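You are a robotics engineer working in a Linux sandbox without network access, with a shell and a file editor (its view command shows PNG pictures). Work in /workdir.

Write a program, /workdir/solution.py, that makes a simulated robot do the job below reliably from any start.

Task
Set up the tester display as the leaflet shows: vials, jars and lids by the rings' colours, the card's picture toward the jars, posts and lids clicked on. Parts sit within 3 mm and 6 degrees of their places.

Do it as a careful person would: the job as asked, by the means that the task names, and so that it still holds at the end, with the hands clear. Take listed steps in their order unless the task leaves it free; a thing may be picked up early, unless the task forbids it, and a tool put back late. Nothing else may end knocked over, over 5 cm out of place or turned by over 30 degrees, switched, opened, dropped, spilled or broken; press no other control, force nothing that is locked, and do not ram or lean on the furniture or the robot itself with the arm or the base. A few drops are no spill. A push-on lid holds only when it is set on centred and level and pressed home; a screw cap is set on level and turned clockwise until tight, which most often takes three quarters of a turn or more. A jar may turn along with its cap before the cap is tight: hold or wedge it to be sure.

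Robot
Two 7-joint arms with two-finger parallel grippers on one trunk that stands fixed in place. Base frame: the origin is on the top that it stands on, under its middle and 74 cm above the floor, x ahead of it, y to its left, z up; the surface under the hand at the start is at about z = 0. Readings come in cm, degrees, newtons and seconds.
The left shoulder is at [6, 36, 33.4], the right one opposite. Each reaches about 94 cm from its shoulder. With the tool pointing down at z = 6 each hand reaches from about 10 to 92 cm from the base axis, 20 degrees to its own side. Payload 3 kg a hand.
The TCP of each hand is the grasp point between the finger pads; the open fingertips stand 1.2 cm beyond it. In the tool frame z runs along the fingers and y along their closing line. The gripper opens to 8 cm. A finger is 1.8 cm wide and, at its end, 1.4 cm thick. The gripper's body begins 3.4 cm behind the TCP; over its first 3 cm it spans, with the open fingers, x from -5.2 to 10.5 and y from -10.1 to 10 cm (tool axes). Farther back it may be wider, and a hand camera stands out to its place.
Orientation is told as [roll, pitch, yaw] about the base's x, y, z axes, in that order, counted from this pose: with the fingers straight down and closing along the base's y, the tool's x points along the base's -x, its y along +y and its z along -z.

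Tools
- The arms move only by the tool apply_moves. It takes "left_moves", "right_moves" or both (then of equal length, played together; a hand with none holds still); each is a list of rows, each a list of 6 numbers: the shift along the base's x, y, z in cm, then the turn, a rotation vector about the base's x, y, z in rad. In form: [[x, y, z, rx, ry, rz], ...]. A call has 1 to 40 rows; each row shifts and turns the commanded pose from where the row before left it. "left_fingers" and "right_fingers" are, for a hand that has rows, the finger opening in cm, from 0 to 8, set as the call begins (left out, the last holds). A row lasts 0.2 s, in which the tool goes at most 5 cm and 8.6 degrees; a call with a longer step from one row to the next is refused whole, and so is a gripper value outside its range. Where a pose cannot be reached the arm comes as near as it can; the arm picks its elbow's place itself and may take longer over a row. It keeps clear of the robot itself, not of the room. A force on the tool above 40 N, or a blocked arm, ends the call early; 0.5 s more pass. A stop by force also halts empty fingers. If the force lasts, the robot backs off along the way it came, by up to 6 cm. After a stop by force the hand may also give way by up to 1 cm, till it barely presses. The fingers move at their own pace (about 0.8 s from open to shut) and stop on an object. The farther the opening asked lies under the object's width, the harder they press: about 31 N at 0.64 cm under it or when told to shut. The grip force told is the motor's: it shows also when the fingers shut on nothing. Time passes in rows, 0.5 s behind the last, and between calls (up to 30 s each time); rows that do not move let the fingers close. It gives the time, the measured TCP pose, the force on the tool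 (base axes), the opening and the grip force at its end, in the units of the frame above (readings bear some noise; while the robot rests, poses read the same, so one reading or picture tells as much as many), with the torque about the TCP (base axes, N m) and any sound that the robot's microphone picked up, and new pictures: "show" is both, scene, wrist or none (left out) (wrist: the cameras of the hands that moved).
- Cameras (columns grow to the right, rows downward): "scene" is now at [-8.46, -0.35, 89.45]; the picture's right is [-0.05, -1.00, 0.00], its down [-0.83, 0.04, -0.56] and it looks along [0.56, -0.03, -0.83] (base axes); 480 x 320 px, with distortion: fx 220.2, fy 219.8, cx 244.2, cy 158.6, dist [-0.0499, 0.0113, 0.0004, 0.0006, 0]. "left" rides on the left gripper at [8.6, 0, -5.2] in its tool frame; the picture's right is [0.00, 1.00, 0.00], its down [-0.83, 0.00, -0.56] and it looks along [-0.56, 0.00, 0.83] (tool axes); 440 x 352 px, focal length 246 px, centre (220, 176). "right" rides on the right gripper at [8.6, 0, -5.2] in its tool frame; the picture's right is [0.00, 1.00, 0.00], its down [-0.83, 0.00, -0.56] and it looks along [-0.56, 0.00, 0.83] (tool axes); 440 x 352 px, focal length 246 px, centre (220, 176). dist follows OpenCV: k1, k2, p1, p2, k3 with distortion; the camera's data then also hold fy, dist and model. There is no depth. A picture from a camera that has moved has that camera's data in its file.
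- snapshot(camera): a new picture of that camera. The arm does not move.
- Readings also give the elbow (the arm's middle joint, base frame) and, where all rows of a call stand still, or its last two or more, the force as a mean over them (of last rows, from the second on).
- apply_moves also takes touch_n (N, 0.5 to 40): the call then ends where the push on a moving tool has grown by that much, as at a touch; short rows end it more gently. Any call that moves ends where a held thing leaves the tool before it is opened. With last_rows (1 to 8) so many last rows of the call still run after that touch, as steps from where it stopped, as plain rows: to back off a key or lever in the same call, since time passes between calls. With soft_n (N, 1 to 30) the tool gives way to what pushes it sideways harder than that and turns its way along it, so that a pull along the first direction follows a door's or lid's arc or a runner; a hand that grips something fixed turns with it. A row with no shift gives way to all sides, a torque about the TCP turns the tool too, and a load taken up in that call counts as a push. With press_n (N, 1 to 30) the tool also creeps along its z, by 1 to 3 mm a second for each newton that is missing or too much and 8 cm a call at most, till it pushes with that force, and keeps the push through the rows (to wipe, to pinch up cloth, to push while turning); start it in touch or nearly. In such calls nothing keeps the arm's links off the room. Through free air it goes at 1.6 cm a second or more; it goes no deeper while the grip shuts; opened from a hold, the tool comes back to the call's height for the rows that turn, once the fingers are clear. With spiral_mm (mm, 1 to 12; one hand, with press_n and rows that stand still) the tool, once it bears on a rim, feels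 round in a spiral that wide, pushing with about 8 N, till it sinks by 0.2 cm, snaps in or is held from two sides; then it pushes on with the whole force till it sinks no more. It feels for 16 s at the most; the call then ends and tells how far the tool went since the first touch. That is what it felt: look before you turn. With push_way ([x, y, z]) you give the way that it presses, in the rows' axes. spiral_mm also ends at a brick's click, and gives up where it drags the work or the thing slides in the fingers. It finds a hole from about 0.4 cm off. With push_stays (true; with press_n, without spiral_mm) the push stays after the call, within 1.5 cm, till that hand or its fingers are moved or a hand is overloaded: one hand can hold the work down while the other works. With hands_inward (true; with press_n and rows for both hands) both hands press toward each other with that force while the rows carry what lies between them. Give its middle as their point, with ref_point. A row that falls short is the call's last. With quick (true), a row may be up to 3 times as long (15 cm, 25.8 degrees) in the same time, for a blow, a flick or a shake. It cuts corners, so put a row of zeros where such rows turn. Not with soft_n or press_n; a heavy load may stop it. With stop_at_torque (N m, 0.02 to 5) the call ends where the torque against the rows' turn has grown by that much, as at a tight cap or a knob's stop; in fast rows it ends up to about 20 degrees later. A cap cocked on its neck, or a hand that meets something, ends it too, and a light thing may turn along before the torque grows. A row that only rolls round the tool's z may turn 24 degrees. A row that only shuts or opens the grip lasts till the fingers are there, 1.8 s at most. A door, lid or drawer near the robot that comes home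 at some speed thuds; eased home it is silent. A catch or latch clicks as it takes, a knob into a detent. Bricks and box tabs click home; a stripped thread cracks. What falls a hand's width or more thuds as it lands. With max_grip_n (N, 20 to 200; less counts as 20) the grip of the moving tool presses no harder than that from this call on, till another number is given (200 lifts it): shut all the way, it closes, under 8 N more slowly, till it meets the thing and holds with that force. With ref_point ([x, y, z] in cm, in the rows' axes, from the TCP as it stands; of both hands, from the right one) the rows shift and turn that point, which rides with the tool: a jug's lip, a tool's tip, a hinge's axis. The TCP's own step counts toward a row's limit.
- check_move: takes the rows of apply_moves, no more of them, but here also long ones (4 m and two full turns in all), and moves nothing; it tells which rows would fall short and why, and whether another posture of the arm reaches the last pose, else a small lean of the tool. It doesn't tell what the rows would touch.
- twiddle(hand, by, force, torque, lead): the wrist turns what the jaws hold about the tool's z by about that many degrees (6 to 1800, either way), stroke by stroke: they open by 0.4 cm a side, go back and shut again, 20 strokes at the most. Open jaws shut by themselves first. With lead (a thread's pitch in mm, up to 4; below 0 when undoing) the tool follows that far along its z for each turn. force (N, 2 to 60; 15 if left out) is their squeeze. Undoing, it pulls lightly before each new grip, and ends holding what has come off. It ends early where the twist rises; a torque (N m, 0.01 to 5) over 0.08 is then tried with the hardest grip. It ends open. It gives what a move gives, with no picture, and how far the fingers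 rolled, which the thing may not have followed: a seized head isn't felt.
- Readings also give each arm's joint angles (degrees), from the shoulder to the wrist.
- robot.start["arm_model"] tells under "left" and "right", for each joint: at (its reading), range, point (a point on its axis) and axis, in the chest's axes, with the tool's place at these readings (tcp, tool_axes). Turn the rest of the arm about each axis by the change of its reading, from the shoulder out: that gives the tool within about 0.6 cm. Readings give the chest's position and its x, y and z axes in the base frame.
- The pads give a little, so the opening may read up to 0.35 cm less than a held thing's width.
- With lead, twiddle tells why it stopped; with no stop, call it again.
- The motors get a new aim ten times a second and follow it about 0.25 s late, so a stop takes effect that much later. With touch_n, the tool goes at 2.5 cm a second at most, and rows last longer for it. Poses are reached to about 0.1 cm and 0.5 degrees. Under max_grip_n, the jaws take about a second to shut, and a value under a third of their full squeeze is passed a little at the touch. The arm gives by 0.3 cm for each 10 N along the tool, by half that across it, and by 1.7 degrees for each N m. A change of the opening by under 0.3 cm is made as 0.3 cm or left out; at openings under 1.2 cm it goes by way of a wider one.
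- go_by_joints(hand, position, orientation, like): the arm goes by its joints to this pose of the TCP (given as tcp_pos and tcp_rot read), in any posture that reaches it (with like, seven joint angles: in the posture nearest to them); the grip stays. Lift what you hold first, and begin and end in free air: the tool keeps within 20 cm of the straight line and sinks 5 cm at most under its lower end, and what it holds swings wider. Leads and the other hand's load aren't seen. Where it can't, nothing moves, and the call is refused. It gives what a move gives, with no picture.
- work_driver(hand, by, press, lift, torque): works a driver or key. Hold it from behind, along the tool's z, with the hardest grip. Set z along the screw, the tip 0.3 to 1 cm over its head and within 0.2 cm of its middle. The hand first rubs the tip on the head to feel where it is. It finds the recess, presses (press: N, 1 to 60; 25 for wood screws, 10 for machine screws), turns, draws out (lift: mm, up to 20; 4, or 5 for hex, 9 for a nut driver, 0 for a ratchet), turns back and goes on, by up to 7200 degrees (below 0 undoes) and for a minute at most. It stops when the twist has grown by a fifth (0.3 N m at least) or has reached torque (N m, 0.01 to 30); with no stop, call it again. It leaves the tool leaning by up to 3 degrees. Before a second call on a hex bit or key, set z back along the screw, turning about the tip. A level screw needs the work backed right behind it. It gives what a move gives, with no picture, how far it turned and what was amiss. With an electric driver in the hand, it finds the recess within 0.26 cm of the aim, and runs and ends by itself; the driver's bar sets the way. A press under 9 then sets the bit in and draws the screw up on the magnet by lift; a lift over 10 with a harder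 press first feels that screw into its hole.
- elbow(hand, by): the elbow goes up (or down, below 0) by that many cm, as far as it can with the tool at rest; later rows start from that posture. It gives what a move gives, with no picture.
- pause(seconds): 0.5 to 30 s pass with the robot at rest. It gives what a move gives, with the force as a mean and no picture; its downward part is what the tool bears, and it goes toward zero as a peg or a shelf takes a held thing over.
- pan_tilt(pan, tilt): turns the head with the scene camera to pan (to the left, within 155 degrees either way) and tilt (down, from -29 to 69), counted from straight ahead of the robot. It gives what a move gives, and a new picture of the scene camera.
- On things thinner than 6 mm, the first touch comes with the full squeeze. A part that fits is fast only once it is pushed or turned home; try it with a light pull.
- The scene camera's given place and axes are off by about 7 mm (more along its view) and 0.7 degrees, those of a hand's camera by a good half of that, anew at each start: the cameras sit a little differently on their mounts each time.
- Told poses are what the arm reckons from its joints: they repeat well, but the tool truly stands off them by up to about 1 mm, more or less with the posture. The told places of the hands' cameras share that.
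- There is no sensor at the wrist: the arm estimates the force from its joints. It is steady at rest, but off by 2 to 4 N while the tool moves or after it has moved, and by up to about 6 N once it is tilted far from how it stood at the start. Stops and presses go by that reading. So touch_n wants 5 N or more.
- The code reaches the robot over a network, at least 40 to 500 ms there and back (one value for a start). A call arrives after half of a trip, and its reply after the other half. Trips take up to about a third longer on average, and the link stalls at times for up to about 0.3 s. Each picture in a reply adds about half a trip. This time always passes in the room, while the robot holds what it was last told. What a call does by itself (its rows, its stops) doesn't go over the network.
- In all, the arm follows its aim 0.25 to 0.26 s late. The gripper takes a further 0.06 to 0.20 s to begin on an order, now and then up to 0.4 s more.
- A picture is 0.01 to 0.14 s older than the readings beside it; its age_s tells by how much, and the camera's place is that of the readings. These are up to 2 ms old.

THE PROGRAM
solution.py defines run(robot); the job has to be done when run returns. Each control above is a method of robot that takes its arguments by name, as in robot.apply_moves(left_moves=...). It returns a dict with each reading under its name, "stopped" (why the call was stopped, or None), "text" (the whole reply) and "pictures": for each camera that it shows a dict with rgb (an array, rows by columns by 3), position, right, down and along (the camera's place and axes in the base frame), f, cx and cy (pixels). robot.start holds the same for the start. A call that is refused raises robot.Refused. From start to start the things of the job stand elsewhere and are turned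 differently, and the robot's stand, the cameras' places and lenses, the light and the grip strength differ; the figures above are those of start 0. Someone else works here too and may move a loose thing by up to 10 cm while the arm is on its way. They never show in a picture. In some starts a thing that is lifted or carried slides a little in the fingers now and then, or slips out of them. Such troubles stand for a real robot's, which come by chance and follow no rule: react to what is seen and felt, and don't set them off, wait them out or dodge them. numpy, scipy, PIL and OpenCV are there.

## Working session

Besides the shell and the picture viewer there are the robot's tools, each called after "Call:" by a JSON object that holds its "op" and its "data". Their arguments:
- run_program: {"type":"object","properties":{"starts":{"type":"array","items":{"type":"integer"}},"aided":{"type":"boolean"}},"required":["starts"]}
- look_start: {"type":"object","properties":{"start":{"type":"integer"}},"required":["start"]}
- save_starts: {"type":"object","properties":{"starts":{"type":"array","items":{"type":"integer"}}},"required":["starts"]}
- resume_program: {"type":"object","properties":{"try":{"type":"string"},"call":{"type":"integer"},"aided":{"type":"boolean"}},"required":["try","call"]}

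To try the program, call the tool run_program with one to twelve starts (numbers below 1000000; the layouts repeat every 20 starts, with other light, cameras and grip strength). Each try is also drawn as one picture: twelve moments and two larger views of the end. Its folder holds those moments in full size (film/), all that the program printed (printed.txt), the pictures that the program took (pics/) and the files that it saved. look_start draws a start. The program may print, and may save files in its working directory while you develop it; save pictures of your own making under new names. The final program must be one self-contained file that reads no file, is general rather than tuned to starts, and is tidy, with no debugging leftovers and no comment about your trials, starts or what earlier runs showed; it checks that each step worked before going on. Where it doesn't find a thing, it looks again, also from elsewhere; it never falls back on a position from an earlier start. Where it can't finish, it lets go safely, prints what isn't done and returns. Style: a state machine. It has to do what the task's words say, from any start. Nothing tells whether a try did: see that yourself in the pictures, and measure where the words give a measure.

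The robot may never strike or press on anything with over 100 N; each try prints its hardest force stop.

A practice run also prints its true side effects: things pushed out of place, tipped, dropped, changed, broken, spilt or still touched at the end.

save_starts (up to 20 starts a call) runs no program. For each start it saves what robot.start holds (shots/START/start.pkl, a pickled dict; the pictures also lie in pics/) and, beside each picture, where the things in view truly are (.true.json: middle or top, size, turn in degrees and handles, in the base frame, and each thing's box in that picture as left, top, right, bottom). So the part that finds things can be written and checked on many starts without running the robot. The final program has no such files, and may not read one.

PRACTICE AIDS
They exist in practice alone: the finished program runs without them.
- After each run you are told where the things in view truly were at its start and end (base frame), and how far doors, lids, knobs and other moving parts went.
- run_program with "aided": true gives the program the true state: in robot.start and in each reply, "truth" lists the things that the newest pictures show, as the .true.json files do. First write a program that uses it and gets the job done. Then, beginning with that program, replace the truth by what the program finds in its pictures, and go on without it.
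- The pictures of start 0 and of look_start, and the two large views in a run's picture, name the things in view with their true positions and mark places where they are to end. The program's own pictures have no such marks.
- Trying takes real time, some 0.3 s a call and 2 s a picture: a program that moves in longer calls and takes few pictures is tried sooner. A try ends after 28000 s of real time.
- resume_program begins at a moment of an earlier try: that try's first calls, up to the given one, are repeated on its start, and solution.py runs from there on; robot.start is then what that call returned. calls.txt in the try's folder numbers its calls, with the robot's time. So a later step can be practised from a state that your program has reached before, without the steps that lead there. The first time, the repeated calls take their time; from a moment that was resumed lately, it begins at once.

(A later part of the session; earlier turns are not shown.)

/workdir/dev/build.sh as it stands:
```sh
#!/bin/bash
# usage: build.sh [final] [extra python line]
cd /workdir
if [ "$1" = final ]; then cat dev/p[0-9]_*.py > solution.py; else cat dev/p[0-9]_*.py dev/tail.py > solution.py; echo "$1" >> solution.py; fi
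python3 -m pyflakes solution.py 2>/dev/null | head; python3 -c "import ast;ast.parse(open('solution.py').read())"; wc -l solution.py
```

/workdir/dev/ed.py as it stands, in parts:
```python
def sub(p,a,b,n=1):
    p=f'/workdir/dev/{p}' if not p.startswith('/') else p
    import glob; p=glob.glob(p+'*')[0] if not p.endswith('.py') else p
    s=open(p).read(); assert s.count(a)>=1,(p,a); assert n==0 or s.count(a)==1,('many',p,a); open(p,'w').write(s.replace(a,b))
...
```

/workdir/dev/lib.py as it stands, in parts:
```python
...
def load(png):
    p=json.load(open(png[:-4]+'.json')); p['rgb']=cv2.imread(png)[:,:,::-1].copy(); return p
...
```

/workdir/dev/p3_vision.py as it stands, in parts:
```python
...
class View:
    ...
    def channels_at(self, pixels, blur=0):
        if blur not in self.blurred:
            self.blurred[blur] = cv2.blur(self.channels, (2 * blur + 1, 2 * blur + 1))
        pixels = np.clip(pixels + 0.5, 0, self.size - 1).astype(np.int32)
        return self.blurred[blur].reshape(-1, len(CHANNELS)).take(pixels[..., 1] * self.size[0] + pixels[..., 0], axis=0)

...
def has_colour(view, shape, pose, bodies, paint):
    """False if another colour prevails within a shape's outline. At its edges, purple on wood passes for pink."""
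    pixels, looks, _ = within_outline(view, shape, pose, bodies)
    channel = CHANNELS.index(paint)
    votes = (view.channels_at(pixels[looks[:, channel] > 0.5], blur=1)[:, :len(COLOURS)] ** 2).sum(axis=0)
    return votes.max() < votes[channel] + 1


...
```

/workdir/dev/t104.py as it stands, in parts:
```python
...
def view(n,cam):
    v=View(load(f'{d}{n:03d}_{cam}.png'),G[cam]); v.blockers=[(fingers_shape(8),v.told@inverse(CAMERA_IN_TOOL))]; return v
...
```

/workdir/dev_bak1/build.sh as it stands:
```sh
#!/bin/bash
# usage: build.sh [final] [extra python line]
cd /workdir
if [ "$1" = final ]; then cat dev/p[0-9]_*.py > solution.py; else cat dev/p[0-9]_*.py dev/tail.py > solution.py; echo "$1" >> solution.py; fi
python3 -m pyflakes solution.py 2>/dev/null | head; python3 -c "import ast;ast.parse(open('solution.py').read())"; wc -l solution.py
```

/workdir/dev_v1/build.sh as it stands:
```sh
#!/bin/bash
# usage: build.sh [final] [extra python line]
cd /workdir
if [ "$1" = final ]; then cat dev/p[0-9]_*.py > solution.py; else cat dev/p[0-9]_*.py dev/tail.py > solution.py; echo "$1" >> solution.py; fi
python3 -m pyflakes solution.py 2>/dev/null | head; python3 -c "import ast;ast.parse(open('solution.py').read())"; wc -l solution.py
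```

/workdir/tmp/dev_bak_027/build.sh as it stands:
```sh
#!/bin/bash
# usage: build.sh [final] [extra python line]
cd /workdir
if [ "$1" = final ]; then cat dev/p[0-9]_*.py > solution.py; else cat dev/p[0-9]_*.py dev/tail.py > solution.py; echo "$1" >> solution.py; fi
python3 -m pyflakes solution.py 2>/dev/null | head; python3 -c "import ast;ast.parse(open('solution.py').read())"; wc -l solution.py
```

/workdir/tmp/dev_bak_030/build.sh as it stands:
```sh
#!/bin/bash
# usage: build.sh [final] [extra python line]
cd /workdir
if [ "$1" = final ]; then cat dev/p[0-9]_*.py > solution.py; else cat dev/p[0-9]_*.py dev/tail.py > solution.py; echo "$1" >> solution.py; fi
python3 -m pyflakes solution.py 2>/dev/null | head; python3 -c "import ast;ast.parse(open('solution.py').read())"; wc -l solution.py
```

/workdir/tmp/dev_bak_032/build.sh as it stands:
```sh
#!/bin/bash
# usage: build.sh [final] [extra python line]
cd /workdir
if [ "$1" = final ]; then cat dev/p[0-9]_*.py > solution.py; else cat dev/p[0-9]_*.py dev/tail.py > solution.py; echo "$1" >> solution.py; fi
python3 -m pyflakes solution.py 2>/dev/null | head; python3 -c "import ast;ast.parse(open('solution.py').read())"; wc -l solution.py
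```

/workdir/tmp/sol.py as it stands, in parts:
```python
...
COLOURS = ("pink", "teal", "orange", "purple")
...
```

```bash
cd /workdir && ls runs | tail -30; cat runs/048_start100/printed.txt | head -40; ls runs/048_start100 runs/048_start100/film; tail -60 runs/048_start100/calls.txt | cut -c1-220 | head -5; cat dev/tail.py
```

```text
044_start16
044_start2
044_start24
044_start5
044_start8
045_start11
045_start13
045_start16
045_start2
045_start24
045_start5
045_start7
045_start9
046_start2
047_start11
047_start14
047_start2
047_start6
048_start100
048_start101
048_start102
048_start103
048_start104
048_start105
048_start106
048_start107
048_start108
048_start109
048_start110
048_start111
post: set
post: set
verify (riser): it does not sit in its place
riser: set
carry (card): the left hand was stopped: stopped in row 7 (left hand): the held thing left the tool; the commanded pose is now the measured one
size_up (card): it is not where it was
size_up (card): it is not where it was
size_up (card): it is not where it was
size_up (card): it is not where it was
size_up (card): it is not where it was
size_up (card): it is not where it was
size_up (card): it is not where it was
size_up (card): it is not where it was
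size_up (card): it is not where it was
Not done: card, pink vial, teal vial, orange vial, purple vial, pink jar, teal jar, orange jar, purple jar, pink lid, teal lid, orange lid, purple lid
runs/048_start100:
calls.txt
film
film.png
pics
printed.txt
solution.py

runs/048_start100/film:
00_0s.png
01_30s.png
02_73s.png
03_123s.png
04_172s.png
05_246s.png
06_363s.png
07_480s.png
08_603s.png
09_685s.png
10_766s.png
11_833s.png
422 721.5 s apply_moves
423 721.6 s snapshot
424 724.3 s apply_moves
425 727.1 s go_by_joints
426 727.2 s snapshot


# ---- development instrumentation (not part of the final program)
import pickle as _pickle, time as _time, os as _os, traceback as _tb, sys as _sys
np.set_printoptions(precision=2, suppress=True, linewidth=220)
_LOG = open('log.txt', 'w'); _T0 = _time.time(); _REC = []; _PIC = [0]; _CALL = [0]; _SIMT = [0.0]
def _log(*a):
    print(f'[{_CALL[0]:3d} {_SIMT[0]:5.0f}s r{_time.time()-_T0:4.0f}]', *a, file=_LOG, flush=True)
def _ps(p):
    return f'({p[0,3]:.2f},{p[1,3]:.2f},{p[2,3]:.2f}) y{yaw_of(p):.1f} t{tilt_of(p):.1f}'
class _Proxy:
    def __init__(s, r): s._r = r; s.start = r.start; s.Refused = r.Refused
    def __getattr__(s, name):
        f = getattr(s._r, name)
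        def call(**k):
            rep = f(**k); _CALL[0] += 1
            if rep.get('t') is not None: _SIMT[0] = rep['t']
            h = k.get('hand') or ('left' if 'left_moves' in k else 'right' if 'right_moves' in k else None)
            if h:
                o = {a: b for a, b in k.items() if 'moves' not in a and a not in ('hand', 'position', 'orientation', 'like')}
                n = len(k.get(h + '_moves', []))
                _log('   ', name[:5], h[0], n, o or '', rep[h+'_tcp_pos'], rep[h+'_tcp_rot'], 'F', rep[h+'_wrist_force'], 'g', rep[h+'_finger_gap'], 'J', [round(a) for a in rep[h+'_joint angles']], 'ez', rep[h+'_elbow'][2],
                     'STOP ' + str(rep['stopped']) if rep['stopped'] else '', 'HEARD ' + str(rep['heard']) if rep.get('heard') else '')
                if 'out of reach' in rep['text'] or 'spiral_mm' in k: _log('      TEXT', rep['text'][-400:].replace('\n', ' | '))
            for c, p in (rep.get('pictures') or {}).items():
                _PIC[0] += 1; p['n'] = _PIC[0]; _log('    pic', _PIC[0], c)
            return rep
        return call
_view_init = View.__init__
def _vi(self, picture, gains, mount=None):
    _view_init(self, picture, gains, mount); self.n = picture.get('n'); self.gains = gains; self.mount = mount
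View.__init__ = _vi
def _wrap(cls, name, after):
    f = getattr(cls, name)
    def g(self, *a, **k):
        r = f(self, *a, **k); after(self, r, *a, **k); return r
    g.__name__ = name; setattr(cls, name, g)
_JOB = [None]
def _rec(kind, view, thing, m):
    j = _JOB[0]
    _REC.append(dict(kind=kind, n=view.n, cam=j.arm.name if j.arm else None, gains=view.gains, mount=view.mount, thing=str(thing), pose=m.pose, q=m.quality, v=m.in_view, tool=j.arm.pose if j.arm else None, gap=j.arm.gap if j.arm else None, state=j.state_name,
                     target=thing is j.part, others=[(str(t), t.pose) for t in (j.world.plinth, *j.world.parts) if t.score and t is not thing]))
def _am(self, m, view, thing, *a, **k):
    _rec('match', view, thing, m)
    if thing is _JOB[0].part or thing.placed or thing is self.plinth or (m.in_view >= .4 and m.quality < .55):
        _log('  match', view.n, thing, f'q{m.quality:.2f} v{m.in_view:.2f}', _ps(m.pose), 'd', twist_between(thing.pose, m.pose)[:3])
_wrap(World, 'match', _am)
def _af(self, m, view, thing, *a, **k):
    _rec('find', view, thing, m); _log('  find', view.n, thing, f'q{m.quality:.2f} v{m.in_view:.2f}', _ps(m.pose) if m.score else '')
_wrap(World, 'find', _af)
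def _ao(self, r, m):
    j = _JOB[0]
    if j.arm and j.arm.held is self:
        f = np.kron(np.eye(2), j.arm.pose[:3, :3].T); sc = np.array([1, 1, 1, 57.3, 57.3, 57.3]); p0 = j.arm.pose @ j.arm.hold
        _log('  held', self, f'q{m.quality:.2f} v{m.in_view:.2f}', 'meas', f @ twist_between(p0, m.pose) * sc, 'sd', np.sqrt(np.diag(f @ m.covariance @ f.T)) * sc, 'used', f @ twist_between(p0, self.pose) * sc)
        class V: n = _PIC[0]; gains = j.arm.gains; mount = j.arm.mount
        _rec('held', V, self, m)
_wrap(Thing, 'observe', _ao)
_play = Arm.play
def _pl(self, rows, fingers=None, **o):
    aim = self.aim
    for row in rows: aim = nudged(aim, np.array(row))
    rep = _play(self, rows, fingers, **o)
    if not rep['stopped'] and 'press_n' not in o: _ERR.append((_CALL[0], self.name, _JOB[0].state_name, twist_between(aim, self.pose)))
    return rep
Arm.play = _pl; _ERR = []
_calibrate = calibrate
def calibrate(views, shape, guesses):
    mount, pose = _calibrate(views, shape, guesses)
    ms = [fit(v, shape, v.pose @ inverse(v.told @ mount) @ pose, covariance_of((1, 1, 1, 1.5, 1.5, 3))) for v in views]
    _log('  calib', mount[:3, 3], np.degrees(Rotation.from_matrix(mount[:3, :3]).as_rotvec()), _ps(pose), [round(float(m.quality), 2) for m in ms], views[0].gains)
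    for v, m in zip(views, ms): _log('     res', twist_between(m.pose, v.pose @ inverse(v.told @ mount) @ pose) * [1, 1, 1, 57.3, 57.3, 57.3])
    return mount, pose
_plan_transfer = plan_transfer
def plan_transfer(world, arms, thing, *a, **k):
    t = _time.time(); p = _plan_transfer(world, arms, thing, *a, **k)
    _log('  plan', thing, _ps(thing.pose), p and (p.arm.name, tuple(vars(p.grip).values()), round(heading_of(p.pick)), round(heading_of(p.place)), round(p.cost, 2)), f'{_time.time()-t:.1f}s')
    return p
_plan_detour = plan_detour
def plan_detour(world, arms, thing, spots):
    t = _time.time(); p = _plan_detour(world, arms, thing, spots)
    _log('  detour', thing, len(spots), 'spots', p is not None and _ps(p), f'{_time.time()-t:.1f}s'); return p
_STATES = [n for n in 'survey_table calibrate_cameras find_parts choose_part size_up approach grasp carry align insert press release verify recover put_back inspect_display finish set_aside find_stopover draw_back hand_over centre_card'.split() if hasattr(Job, n)]
class _Stop(BaseException): pass
def _state(name):
    f = getattr(Job, name)
    def g(self):
        self.state_name = name
        extra = f'h{self.part.pose[2,3]-self.part.seat_pose()[2,3]:.2f} off {(self.part.pose[:2,3]-self.part.seat_pose()[:2,3])}' if name in ('press', 'release', 'verify') or (name == 'recover' and self.arm and self.arm.held) else ''
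        _log('==', name, self.part, extra)
        if name in ('choose_part', 'recover', 'carry', 'find_parts'):
            r = self.robot; self.robot = None
            for a in self.arms: a.robot = None
            _save(self, name)
            self.robot = r
            for a in self.arms: a.robot = r
        if _STOP(self, name): raise _Stop()
        try: return f(self)
        except Trouble as e:
            _log('!! TROUBLE', name, self.part, e); raise
    g.__name__ = name; setattr(Job, name, g)
class _P(_pickle.Pickler):
    def persistent_id(self, o):
        if isinstance(o, type) and o.__name__ in globals() and globals()[o.__name__] is o: return o.__name__
        if isinstance(o, dict) and o and isinstance(next(iter(o.values())), Outline): return 'dict'
class _U(_pickle.Unpickler):
    def persistent_load(self, k): return {} if k == 'dict' else globals()[k]
def _save(job, name):
    if name != 'carry':
        with open(f'state_{_CALL[0]:04d}.pkl', 'wb') as f: _P(f).dump((job, name, _CALL[0], _PIC[0]))
for _n in _STATES: _state(_n)
_DROPS = {}; _RNG = np.random.default_rng()
_cross = Job.cross_over
def _ct(self, goal):
    first = self.state_name == 'carry' and self.stopover is None and not getattr(self.part, 'forced', False)
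    if first: self.part.forced = True
    if first and self.part.kind in _DROPS and _RNG.random() < _DROPS[self.part.kind][2]:
        arm = self.arm
        height = max(arm.aim[2, 3], plan_route(arm, goal, self.world.bodies(arm.held)))
        path = arm.line(arm.aim, raised(arm.aim, height), 3.0) + arm.line(raised(arm.aim, height), raised(goal, height), 3.0)[1:]
        rows = [twist_between(*p) for p in zip(path, path[1:])]
        k = min(len(rows) - int(_RNG.integers(1, 3)), int(_RNG.integers(*_DROPS[self.part.kind][:2])))
        if k: arm.play(rows[:k])
        arm.play(rows[k:k + 3], fingers=arm.gap + 1.0); arm.set_fingers(0)
        _log('FORCED DROP', self.part, k, len(rows))
        raise Trouble('practice drop')
    if first and _HIGH and self.part.kind == 'vial': goal = raised(goal, 22)
    if first and _FLIP and self.part.kind == 'jar':
        arm, part = self.arm, self.part
        arm.hold = arm.hold @ pose_of((0, 0, 3.08), turn('x', 180)); part.pose = arm.pose @ arm.hold
        self.stopover = self.origin[1]; self.locate_held = lambda v: None
        saved = TAKINGS['jar']; TAKINGS['jar'] = Grip(2.68, 3.74)
        try: nxt = self.hand_over()
        finally: TAKINGS['jar'] = saved; del self.locate_held
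        _log('FLIP', nxt.__name__)
        if nxt.__name__ != 'carry':
            arm.hold = arm.hold @ pose_of((0, 0, 3.08), turn('x', 180)); part.pose = arm.pose @ arm.hold; self.stopover = None
            return _cross(self, goal)
        self.carry(); part.dropped, part.score = True, 0.0
        raise Trouble('practice flip')
    return _cross(self, goal)
_HIGH = _FLIP = False
Job.cross_over = _ct
_STOP = lambda job, name: False
_RESUME = None
def run(robot):
    r = _Proxy(robot)
    try:
        if _RESUME:
            path = _RESUME if isinstance(_RESUME, str) else _RESUME[min(_RESUME, key=lambda t: abs(t - robot.start['t']))]
            job, name, _CALL[0], _ = _U(open(path, 'rb')).load(); job.robot = r
            for a in job.arms: a.robot = r
            job.arms[1].other, job.arms[0].other = job.arms
            for t in job.world.parts:
                mk = globals()[t.kind + '_shape']; t.shape = mk(t.colour) if t.colour else mk()
            job.world.plinth.shape = plinth_shape([p.colour for p in job.world.parts if p.kind == 'jar'])
            job.world.fixtures[:3] = [(s, p) for s, (_, p) in zip((SHOULDER, SHOULDER, NECK), job.world.fixtures)]
            job.survey_table = getattr(job, name)
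        else:
            job = Job(r)
        _JOB[0] = job; job.run()
    except _Stop: print('stopped early')
    except Exception: _tb.print_exc(file=_LOG); _tb.print_exc(file=_sys.stdout)
    finally:
        j = _JOB[0]
        if j and j.world:
            for t in (j.world.plinth, *j.world.parts): _log('END', t, t.placed, round(t.score, 2), t.pose is not None and (t.middle, _ps(t.pose)))
        _pickle.dump(_REC, open('rec.pkl', 'wb')); _pickle.dump(_ERR, open('err.pkl', 'wb')); _LOG.flush()
        print(f'calls {_CALL[0]} pics {_PIC[0]} sim {_SIMT[0]:.0f}s real {_time.time()-_T0:.0f}s')
```

```bash
cd /workdir && cat dev/lib.py dev/ed.py dev/tcol.py; grep -l "(card): it has slipped\|(card): the .* hand was stopped" runs/*/printed.txt
```

```text
import warnings, glob, json, pickle, time, os
import numpy as np, cv2
_src=''.join(open(f).read() for f in sorted(glob.glob('/workdir/dev/p[0-9]_*.py')))
if not os.path.exists('/workdir/tmp/sol.py') or open('/workdir/tmp/sol.py').read()!=_src:
    open(f'/workdir/tmp/sol{os.getpid()}','w').write(_src); os.replace(f'/workdir/tmp/sol{os.getpid()}','/workdir/tmp/sol.py')
import sys; sys.path.insert(0,'/workdir/tmp'); sys.path.insert(0,'/workdir/dev')
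from sol import *
from mont import mont
np.set_printoptions(precision=2,suppress=True,linewidth=200)
def load(png):
    p=json.load(open(png[:-4]+'.json')); p['rgb']=cv2.imread(png)[:,:,::-1].copy(); return p
def draw(view,items,sc=2,crop=None,text=None):
    im=cv2.resize((np.sqrt(view.linear)*255).astype(np.uint8)[:,:,::-1],None,fx=sc,fy=sc,interpolation=cv2.INTER_CUBIC); U=[]
    for s,pose in items:
        px=np.linalg.norm(apply(pose,s.middle)-view.eye)/view.focal
        o=outline_of(s,pose,view.eye,max(1.5,7/sc)*px,0.02)
        uv=(view.project(apply(pose,o.points))+.5)*sc-.5; U.append(uv)
        for u in np.clip(uv,-9999,9999): cv2.circle(im,tuple(int(round(a)) for a in u),1 if sc>1.5 else 0,(0,255,0),-1)
    if crop:
        U=np.vstack(U); m=(U.min(0)+U.max(0))/2
        im=cv2.getRectSubPix(im,crop,(float(np.clip(m[0],0,im.shape[1]-1)),float(np.clip(m[1],0,im.shape[0]-1))))
    if text: cv2.putText(im,text,(4,16),0,0.5,(0,0,255),1)
    return im
def truth(s):
    return json.load(open(f'/workdir/shots/{s%20}/pics/000_scene.true.json'))['things']
def draw_fit(view,shape,pose,sc=4,crop=(600,400),blockers=(),text=None):
    im=cv2.resize((np.sqrt(view.linear)*255).astype(np.uint8)[:,:,::-1],None,fx=sc,fy=sc,interpolation=cv2.INTER_CUBIC)
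    pixel=max(np.linalg.norm(apply(pose,shape.middle)-view.eye),8.0)/view.focal
    o=visible_outline(view,shape,pose,view.may_hide(shape,pose,blockers))[0]
    uv=(view.project(apply(pose,shape.skin))+.5)*sc-.5
    if len(o.points):
        off,w,n=find_edges(view,o,pose,1.5)
        uv=(view.project(apply(pose,o.points))+.5)*sc-.5
        g=np.minimum(2*w,1)*ramp(np.abs(off),1.3,0.6)
        for u,k,st in zip(np.clip(uv,-9999,9999),g,np.linalg.norm(o.step,axis=1)): cv2.circle(im,tuple(int(round(a)) for a in u),2 if st>.7 and sc>2.5 else 1,(0,int(255*k),int(255*(1-k))),-1)
    if crop:
        m=(uv.min(0)+uv.max(0))/2
        im=cv2.getRectSubPix(im,crop,(float(np.clip(m[0],0,im.shape[1]-1)),float(np.clip(m[1],0,im.shape[0]-1))))
    if text: cv2.putText(im,text,(4,16),0,0.5,(0,0,255),1)
    return im

class Run:
    def __init__(s,name):
        s.dir=sorted(glob.glob(f'/workdir/runs/{name}*'),key=len)[0] if not name.startswith('/') else name
        s.rec=pickle.load(open(s.dir+'/rec.pkl','rb'))
        s.pics=[f for f in sorted(glob.glob(s.dir+'/pics/*.png'),key=lambda f:int(f.split('/')[-1].split('_')[0])) if not f.split('/')[-1].startswith('000_')]
        s.first=min(r['n'] for r in s.rec) if s.rec else 1
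        s.off=0
    def view(s,r):
        v=View(load(s.pics[r['n']-1-s.off]),r['gains'],r['mount'])
        if r['tool'] is not None: v.blockers=[(fingers_shape(r['gap']),r['tool'])]
        return v
    def get(s,n,thing=None,kind=None): return [r for r in s.rec if r['n']==n and (thing is None or r['thing']==thing) and (kind is None or r['kind']==kind)]
    def show(s,n,thing,sc=4,crop=(560,460),kind=None,i=-1):
        r=s.get(n,thing,kind)[i]
        return draw_fit(s.view(r),shape_of(thing),r['pose'],sc,crop,others(r),f"{n} {thing} q{r['q']:.2f}")
_sh={}
def shape_of(name):
    if name not in _sh:
        w=name.split()
        _sh[name]=plinth_shape(COLOURS) if name=='plinth' else globals()[w[-1]+'_shape'](*w[:-1])
    return _sh[name]
def others(r): return [(shape_of(n),p) for n,p in r['others']]
def ps(p): return f'({p[0,3]:.2f},{p[1,3]:.2f},{p[2,3]:.2f}) y{yaw_of(p):.1f} t{tilt_of(p):.1f}'
def plinth_of(R):
    r=[r for r in R.rec if r['thing']=='plinth'][0]
    return plinth_shape(read_rings([(R.view(r),r['pose'])])[1])
def overlay(view,items,sc,centre,size,text=''):
    """items: (shape,pose,blockers)"""
    im=cv2.resize((np.sqrt(view.linear)*255).astype(np.uint8)[:,:,::-1],None,fx=sc,fy=sc,interpolation=cv2.INTER_CUBIC)
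    for shape,pose,B in items:
        o=visible_outline(view,shape,pose,view.may_hide(shape,pose,B))[0]
        if not len(o.points): continue
        off,w,n=find_edges(view,o,pose,1.5)
        uv=(view.project(apply(pose,o.points))+.5)*sc-.5
        g=np.minimum(2*w,1)*ramp(np.abs(off),1.3,0.6)
        for u,k in zip(np.clip(uv,-9999,9999),g): cv2.circle(im,tuple(int(round(a)) for a in u),1,(0,int(255*k),int(255*(1-k))),-1)
    im=cv2.getRectSubPix(im,size,(float(centre[0]*sc),float(centre[1]*sc)))
    cv2.putText(im,text,(4,16),0,0.5,(0,0,255),1); return im

def state_of(path):
    import sol
    class U(pickle.Unpickler):
        def persistent_load(self,k): return {} if k=='dict' else getattr(sol,k)
    job,name,call,pic=U(open(glob.glob('/workdir/runs/'+path)[0] if not path.startswith('/') else path,'rb')).load()
    return job


def _on_level(self,pixels,z):
    rays=self.rays_through(pixels); return self.eye+rays*((z-self.eye[2])/np.minimum(rays[:,2],-1e-3))[:,None]
View.on_level=_on_level
def sub(p,a,b,n=1):
    p=f'/workdir/dev/{p}' if not p.startswith('/') else p
    import glob; p=glob.glob(p+'*')[0] if not p.endswith('.py') else p
    s=open(p).read(); assert s.count(a)>=1,(p,a); assert n==0 or s.count(a)==1,('many',p,a); open(p,'w').write(s.replace(a,b))
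def between(p,a,b,new):
    import glob; p=glob.glob(f'/workdir/dev/{p}*')[0]
    s=open(p).read(); i=s.index(a); j=s.index(b,i+1) if b else len(s); open(p,'w').write(s[:i]+new+s[j:])
from lib import *
import sys
ends={100:(55.2,-2.2,-70),101:(53.7,-4.3,157),102:(51.3,3.3,-107),103:(54,-6.2,177),104:(54.3,-6.2,170),105:(49.4,10.4,176),106:(55.5,8.9,166),107:(52.7,0,-167),108:(45,-1.7,88),109:(51.4,8.3,87),110:(56.2,-2.3,-85),111:(52.1,-6.9,151)}
out=[]
for s in map(int,sys.argv[1:]):
    d=f'/workdir/runs/048_start{s}/pics/'; pics=sorted(glob.glob(d+'*.png'))
    G={cam:white_balance(np.hstack([load(f)['rgb'] for f in [f for f in pics if cam in f and '/000_' not in f][:4]])) for cam in ('left','right')}
    things=[]
    for t in truth(s):
        w=t['name'].split()
        if w[0] in COLOURS and t['tilt']<20:
            things.append((w[-1],w[0],upright(*t['centre'][:2],t['foot_top_z'][0]),'start'))
    P=upright(*ends[s][:2],0,ends[s][2])
    for c,x in zip(COLOURS,COLUMNS):
        things+=[('vial',c,P@upright(x,RISER_ROW,PLINTH_TOP+RISER_TOP),'end'),('jar',c,P@upright(x,RING_ROW,PLINTH_TOP),'end'),('lid',c,P@upright(x,RING_ROW,PLINTH_TOP+JAR_SHOULDER),'end')]
    for f in pics:
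        cam=f.split('_')[-1][:-4]
        if cam=='scene' or '/000_' in f: continue
        v=View(load(f),G[cam]); v.blockers=[(fingers_shape(8),v.told@inverse(CAMERA_IN_TOOL))]
        for kind,c,pose,when in things:
            sh=shape_of(f'{c} {kind}'); mid=apply(pose,sh.middle)
            if np.linalg.norm(mid-v.eye)>48 or not v.inside(v.project(mid)): continue
            m=fit(v,sh,pose,LOOSE,[],reaches=(7,4,3,2,1.5))
            if m.quality>0.6 and m.in_view>0.4:
                px,looks,_=within_outline(v,sh,m.pose,[]); ch=CHANNELS.index(c)
                votes=(v.channels_at(px[looks[:,ch]>0.5],blur=1)[:,:4]**2).sum(0)
                out.append((s,os.path.basename(f),kind,c,when,round(float(m.quality),2),round(float(votes[ch]),1),round(float(np.delete(votes,ch).max()),1),round(float(np.linalg.norm(mid-v.eye)))))
pickle.dump(out,open(f'/workdir/tmp/col{sys.argv[1]}.pkl','wb'))
runs/032_start74/printed.txt
runs/048_start100/printed.txt
```

```bash
cd /workdir && cat runs/032_start74/printed.txt | head; ls runs/032_start74 | head; python3 - <<'E'
import json,glob
for s in (0,1,2):
    d=json.load(open(f'shots/{s}/pics/000_scene.true.json'))
    print(s, [k for k in d])
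    for t in d['things']:
        if not t['name'].split()[0] in ('pink','teal','orange','purple'): print('   ',{k:v for k,v in t.items() if k!='box'})
E
cd dev; python3 - <<'E'
from lib import *
ims=[cv2.imread(f'/workdir/shots/{s}/pics/000_scene.png') for s in range(20)]
rows=[np.hstack([cv2.resize(i,None,fx=.8,fy=.8,interpolation=cv2.INTER_AREA) for i in ims[r*4:r*4+4]]) for r in range(5)]
cv2.imwrite('/workdir/tmp/all20.png',np.vstack(rows))
E
```

```text
post: set
post: set
riser: set
carry (card): the left hand was stopped: stopped in row 4 (left hand): the held thing left the tool; the commanded pose is now the measured one
size_up (card): it is not where it was
size_up (card): it is not where it was
size_up (card): it is not where it was
size_up (card): it is not where it was
size_up (card): it is not where it was
Not done: card, pink vial, teal vial, orange vial, purple vial, pink jar, teal jar, orange jar, purple jar, pink lid, teal lid, orange lid, purple lid
calls.txt
err.pkl
film.png
log.txt
printed.txt
rec.pkl
solution.py
state_0036.pkl
state_0061.pkl
state_0089.pkl
0 ['time_s', 'things']
    {'name': 'display plinth', 'centre': [55.2, -2.2, 1.3], 'size': [24.4, 17.6, 2.6], 'yaw': -70.0, 'tilt': 0, 'foot_top_z': [0.0, 2.6]}
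    {'name': 'display riser', 'centre': [48.0, -27.7, 2.6], 'size': [21.6, 4.4, 4.0], 'yaw': 134.0, 'tilt': 0, 'foot_top_z': [0.6, 4.6]}
    {'name': 'header card', 'centre': [36.2, -32.5, 4.8], 'size': [20.0, 0.4, 8.4], 'yaw': 90.0, 'tilt': 0, 'foot_top_z': [0.6, 9.0]}
    {'name': 'card post', 'centre': [41.0, 35.5, 4.6], 'size': [2.6, 1.8, 8.0], 'yaw': 90.0, 'tilt': 0, 'foot_top_z': [0.6, 8.6]}
    {'name': 'card post', 'centre': [52.0, 35.5, 4.6], 'size': [2.6, 1.8, 8.0], 'yaw': 90.0, 'tilt': 0, 'foot_top_z': [0.6, 8.6]}
1 ['time_s', 'things']
    {'name': 'display plinth', 'centre': [53.6, -4.3, 1.3], 'size': [24.4, 17.6, 2.6], 'yaw': 157.0, 'tilt': 0, 'foot_top_z': [0.0, 2.6]}
    {'name': 'display riser', 'centre': [47.6, -29.9, 2.6], 'size': [21.6, 4.4, 4.0], 'yaw': 122.0, 'tilt': 0, 'foot_top_z': [0.6, 4.6]}
    {'name': 'header card', 'centre': [36.2, -32.5, 4.8], 'size': [20.0, 0.4, 8.4], 'yaw': 90.0, 'tilt': 0, 'foot_top_z': [0.6, 9.0]}
    {'name': 'card post', 'centre': [41.0, 35.5, 4.6], 'size': [2.6, 1.8, 8.0], 'yaw': 90.0, 'tilt': 0, 'foot_top_z': [0.6, 8.6]}
    {'name': 'card post', 'centre': [52.0, 35.5, 4.6], 'size': [2.6, 1.8, 8.0], 'yaw': 90.0, 'tilt': 0, 'foot_top_z': [0.6, 8.6]}
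2 ['time_s', 'things']
    {'name': 'display plinth', 'centre': [51.3, 3.3, 1.3], 'size': [24.4, 17.6, 2.6], 'yaw': -107.0, 'tilt': 0, 'foot_top_z': [0.0, 2.6]}
    {'name': 'display riser', 'centre': [46.5, -27.5, 2.6], 'size': [21.6, 4.4, 4.0], 'yaw': 90.0, 'tilt': 0, 'foot_top_z': [0.6, 4.6]}
    {'name': 'header card', 'centre': [36.2, -27.5, 4.8], 'size': [20.0, 0.4, 8.4], 'yaw': 90.0, 'tilt': 0, 'foot_top_z': [0.6, 9.0]}
    {'name': 'card post', 'centre': [41.0, 40.5, 4.6], 'size': [2.6, 1.8, 8.0], 'yaw': 90.0, 'tilt': 0, 'foot_top_z': [0.6, 8.6]}
    {'name': 'card post', 'centre': [52.0, 40.5, 4.6], 'size': [2.6, 1.8, 8.0], 'yaw': 90.0, 'tilt': 0, 'foot_top_z': [0.6, 8.6]}
```

View /workdir/tmp/all20.png

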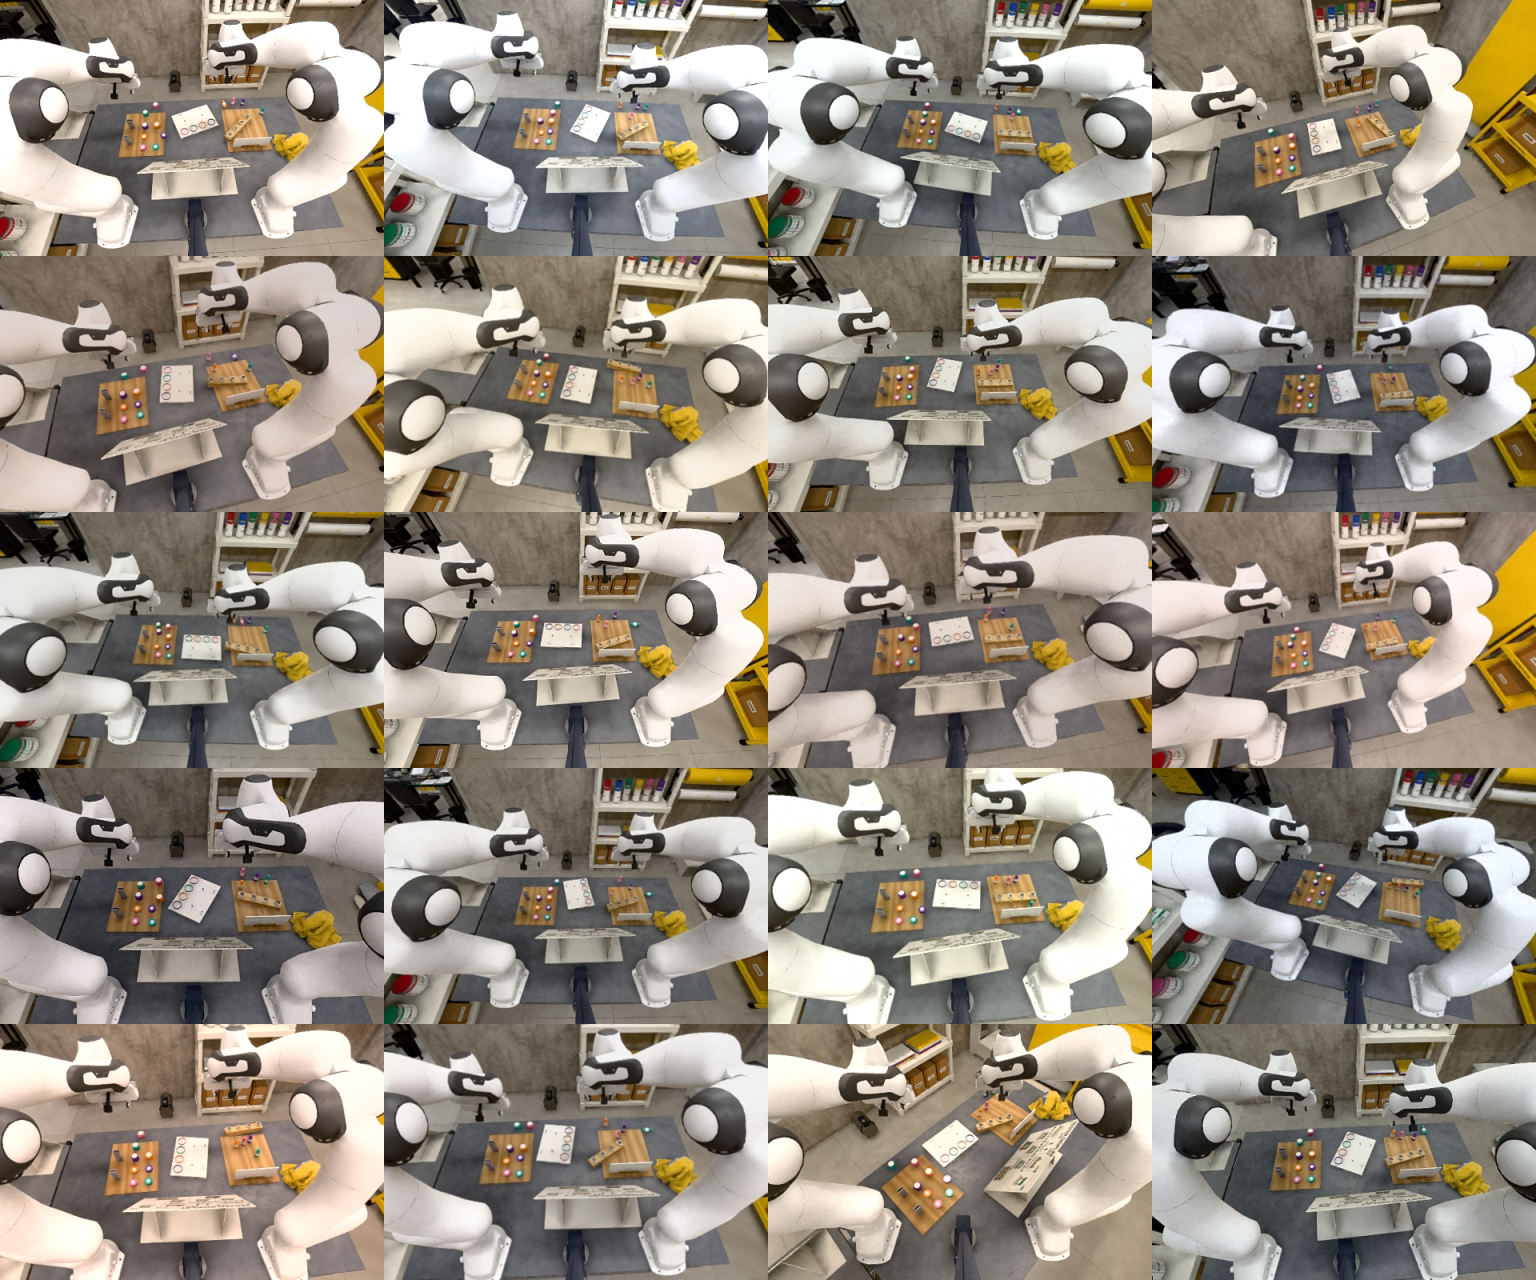

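```bash
cd /workdir/dev && cat t104.py && python3 - <<'E'
from ed import *
sub('p3','''    votes = (view.channels_at(pixels[looks[:, channel] > 0.5], blur=1)[:, :len(COLOURS)] ** 2).sum(axis=0)
''','''    votes = (view.channels_at(pixels[looks[:, channel] > 0.5], blur=1)[:, :len(COLOURS)] ** 2).sum(axis=0)
    votes[COLOURS.index("pink")] /= 2
''')
E
python3 - <<'E'
import pickle,glob,numpy as np
o=[r for f in glob.glob('/workdir/tmp/col*.pkl') for r in pickle.load(open(f,'rb'))]
print(len(o))
for c in ('pink','teal','orange','purple'):
    r=sorted([(x[7]/(x[6]+1),x) for x in o if x[3]==c],key=lambda e:-e[0])
    print(c,len(r)); [print('  ',round(a,2),b) for a,b in r[:4]]
E
python3 t104.py 2>&1 | tail -20
```

```text
from lib import *
d='/workdir/runs/048_start104/pics/'
G={}
for cam,ns in (('left',(10,15,20,25)),('right',(32,37,42,47))):
    G[cam]=white_balance(np.hstack([load(f'{d}{n:03d}_{cam}.png')['rgb'] for n in ns]))
w=World([]); w.plinth.pose=upright(54.3,-6.2,0,170); w.plinth.score=1
w.list_parts(list(COLOURS))
def view(n,cam):
    v=View(load(f'{d}{n:03d}_{cam}.png'),G[cam]); v.blockers=[(fingers_shape(8),v.told@inverse(CAMERA_IN_TOOL))]; return v
import sol
f0=sol.World.find
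def f(self,view,thing,m,r):
    x=f0(self,view,thing,m,r)
    if thing.kind in('jar','lid') and x.score: print('   find',thing,f'q{x.quality:.2f} p{x.painted:.2f} v{x.in_view:.2f} s{x.score:.2f}',ps(x.pose))
    return x
sol.World.find=f
for n,cam in ((54,'left'),(61,'right'),(66,'right'),(73,'left'),(79,'right')):
    v=view(n,cam); spot=v.on_level(np.array([[220,156.]]),0)[0]
    print(n,spot); w.update(v); w.scan(v,spot,27.0)
    print([(str(p),round(float(p.score),2),p.middle[:2].round().tolist() if p.pose is not None else None) for p in w.parts if p.kind in ('jar','lid')])
v=view(54,'left')
ch=v.channels
im=np.dstack([ch[...,3],ch[...,1],ch[...,0]])*255
a=cv2.resize(np.hstack([(np.sqrt(v.linear)*255)[80:300,130:260,::-1],im[80:300,130:260]]).astype(np.uint8),None,fx=4,fy=4,interpolation=cv2.INTER_NEAREST)
cv2.imwrite('/workdir/tmp/a.png',a)
3358
pink 870
   3.47 (104, '399_left.png', 'jar', 'pink', 'end', 0.61, 20.8, 75.6, 16)
   3.44 (104, '403_left.png', 'jar', 'pink', 'end', 0.77, 21.7, 78.0, 33)
   2.92 (104, '461_left.png', 'jar', 'pink', 'end', 0.84, 28.2, 85.3, 18)
   2.83 (104, '482_left.png', 'jar', 'pink', 'end', 0.64, 26.2, 76.9, 18)
teal 829
   0.64 (105, '481_left.png', 'vial', 'teal', 'end', 0.65, 42.0, 27.7, 19)
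   0.55 (108, '444_right.png', 'lid', 'teal', 'start', 0.69, 67.8, 38.1, 43)
   0.48 (103, '473_left.png', 'vial', 'teal', 'end', 0.7, 43.9, 21.4, 19)
   0.37 (108, '303_right.png', 'lid', 'teal', 'start', 0.86, 81.1, 30.4, 36)
orange 1036
   0.67 (101, '424_right.png', 'vial', 'orange', 'end', 0.69, 43.7, 29.9, 19)
   0.55 (108, '086_left.png', 'jar', 'orange', 'end', 0.61, 15.6, 9.1, 47)
   0.54 (107, '475_right.png', 'jar', 'orange', 'end', 0.68, 58.1, 32.1, 24)
   0.34 (111, '400_right.png', 'jar', 'orange', 'end', 0.72, 40.4, 14.1, 21)
purple 623
   0.94 (104, '361_left.png', 'jar', 'purple', 'start', 0.68, 4.4, 5.1, 40)
   0.72 (108, '473_left.png', 'vial', 'purple', 'end', 0.69, 32.4, 24.2, 19)
   0.6 (104, '142_right.png', 'jar', 'purple', 'start', 0.73, 37.2, 23.1, 24)
   0.53 (111, '102_right.png', 'jar', 'purple', 'start', 0.94, 48.3, 26.1, 25)
   find teal jar q0.88 p1.00 v1.00 s0.88 (64.75,21.52,0.23) y-0.1 t6.0
   find orange lid q1.00 p0.90 v1.00 s0.90 (45.70,22.56,-0.55) y0.6 t5.4
[('pink jar', 0.87, [68.0, 11.0]), ('teal jar', 0.88, [65.0, 22.0]), ('orange jar', 0.0, None), ('purple jar', 0.0, None), ('pink lid', 1.0, [38.0, 23.0]), ('teal lid', 0.95, [39.0, 14.0]), ('orange lid', 0.88, [46.0, 23.0]), ('purple lid', 0.91, [45.0, 15.0])]
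61 [ 91.66 -29.68   0.  ]
[('pink jar', 0.87, [68.0, 11.0]), ('teal jar', 0.88, [65.0, 22.0]), ('orange jar', 0.0, None), ('purple jar', 0.0, None), ('pink lid', 1.0, [38.0, 23.0]), ('teal lid', 0.95, [39.0, 14.0]), ('orange lid', 0.88, [46.0, 23.0]), ('purple lid', 0.91, [45.0, 15.0])]
66 [ 50.41 -38.03   0.  ]
[('pink jar', 0.87, [68.0, 11.0]), ('teal jar', 0.88, [65.0, 22.0]), ('orange jar', 0.0, None), ('purple jar', 0.0, None), ('pink lid', 1.0, [38.0, 23.0]), ('teal lid', 0.95, [39.0, 14.0]), ('orange lid', 0.88, [46.0, 23.0]), ('purple lid', 0.91, [45.0, 15.0])]
73 [70.07 13.51  0.  ]
   find pink jar q0.76 p1.00 v1.00 s0.76 (67.41,11.16,0.60) y0.1 t1.8
   find teal jar q0.79 p1.00 v1.00 s0.79 (64.18,21.84,0.42) y1.0 t9.1
   find orange jar q0.87 p1.00 v1.00 s0.87 (51.67,15.61,0.35) y1.0 t1.7
   find purple jar q0.90 p0.80 v1.00 s0.72 (51.54,22.83,0.10) y-1.3 t1.7
   find orange lid q1.00 p1.00 v1.00 s1.00 (44.59,22.87,0.07) y-1.2 t0.6
   find pink jar q0.76 p1.00 v1.00 s0.76 (67.41,11.16,0.60) y0.1 t1.8
   find teal jar q0.79 p1.00 v1.00 s0.79 (64.18,21.84,0.42) y1.0 t9.1
   find orange jar q0.87 p1.00 v1.00 s0.87 (51.67,15.61,0.39) y2.3 t2.1
   find purple jar q0.90 p0.91 v1.00 s0.82 (51.47,22.86,0.02) y-2.9 t1.9
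[('pink jar', 0.87, [67.0, 11.0]), ('teal jar', 0.88, [65.0, 22.0]), ('orange jar', 0.87, [52.0, 16.0]), ('purple jar', 0.82, [52.0, 23.0]), ('pink lid', 1.0, [38.0, 23.0]), ('teal lid', 0.95, [39.0, 14.0]), ('orange lid', 1.0, [45.0, 23.0]), ('purple lid', 0.91, [45.0, 15.0])]
79 [ 34.81 -42.47   0.  ]
[('pink jar', 0.87, [67.0, 11.0]), ('teal jar', 0.88, [65.0, 22.0]), ('orange jar', 0.87, [52.0, 16.0]), ('purple jar', 0.82, [52.0, 23.0]), ('pink lid', 1.0, [38.0, 23.0]), ('teal lid', 0.95, [39.0, 14.0]), ('orange lid', 1.0, [45.0, 23.0]), ('purple lid', 0.91, [45.0, 15.0])]
```

```bash
cd /workdir/dev && python3 - <<'E'
import pickle,glob,numpy as np
o=[r for f in glob.glob('/workdir/tmp/col*.pkl') for r in pickle.load(open(f,'rb'))]
r=sorted([(x[7]/(x[6]/2+1),x) for x in o if x[3]=='pink' and not (x[0]==104 and x[2]=='jar' and x[4]=='end')],key=lambda e:-e[0])
[print('  ',round(a,2),b) for a,b in r[:10]]
E
./build.sh final
```

```text
   0.47 (102, '243_right.png', 'vial', 'pink', 'start', 0.74, 42.8, 10.6, 43)
   0.39 (105, '393_left.png', 'lid', 'pink', 'start', 0.65, 20.3, 4.4, 16)
   0.24 (107, '236_right.png', 'vial', 'pink', 'start', 0.99, 9.5, 1.4, 39)
   0.21 (108, '082_left.png', 'jar', 'pink', 'start', 0.86, 25.3, 2.9, 39)
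   0.17 (106, '054_left.png', 'jar', 'pink', 'start', 0.91, 36.2, 3.2, 40)
   0.15 (108, '368_left.png', 'lid', 'pink', 'start', 0.87, 102.6, 7.9, 28)
   0.14 (106, '427_left.png', 'jar', 'pink', 'end', 0.62, 93.8, 6.5, 27)
   0.13 (102, '487_right.png', 'jar', 'pink', 'end', 0.61, 62.6, 4.3, 20)
   0.12 (107, '397_left.png', 'jar', 'pink', 'end', 0.63, 97.7, 6.2, 27)
   0.12 (106, '176_left.png', 'vial', 'pink', 'start', 0.98, 35.1, 2.3, 28)
2176 solution.py
```

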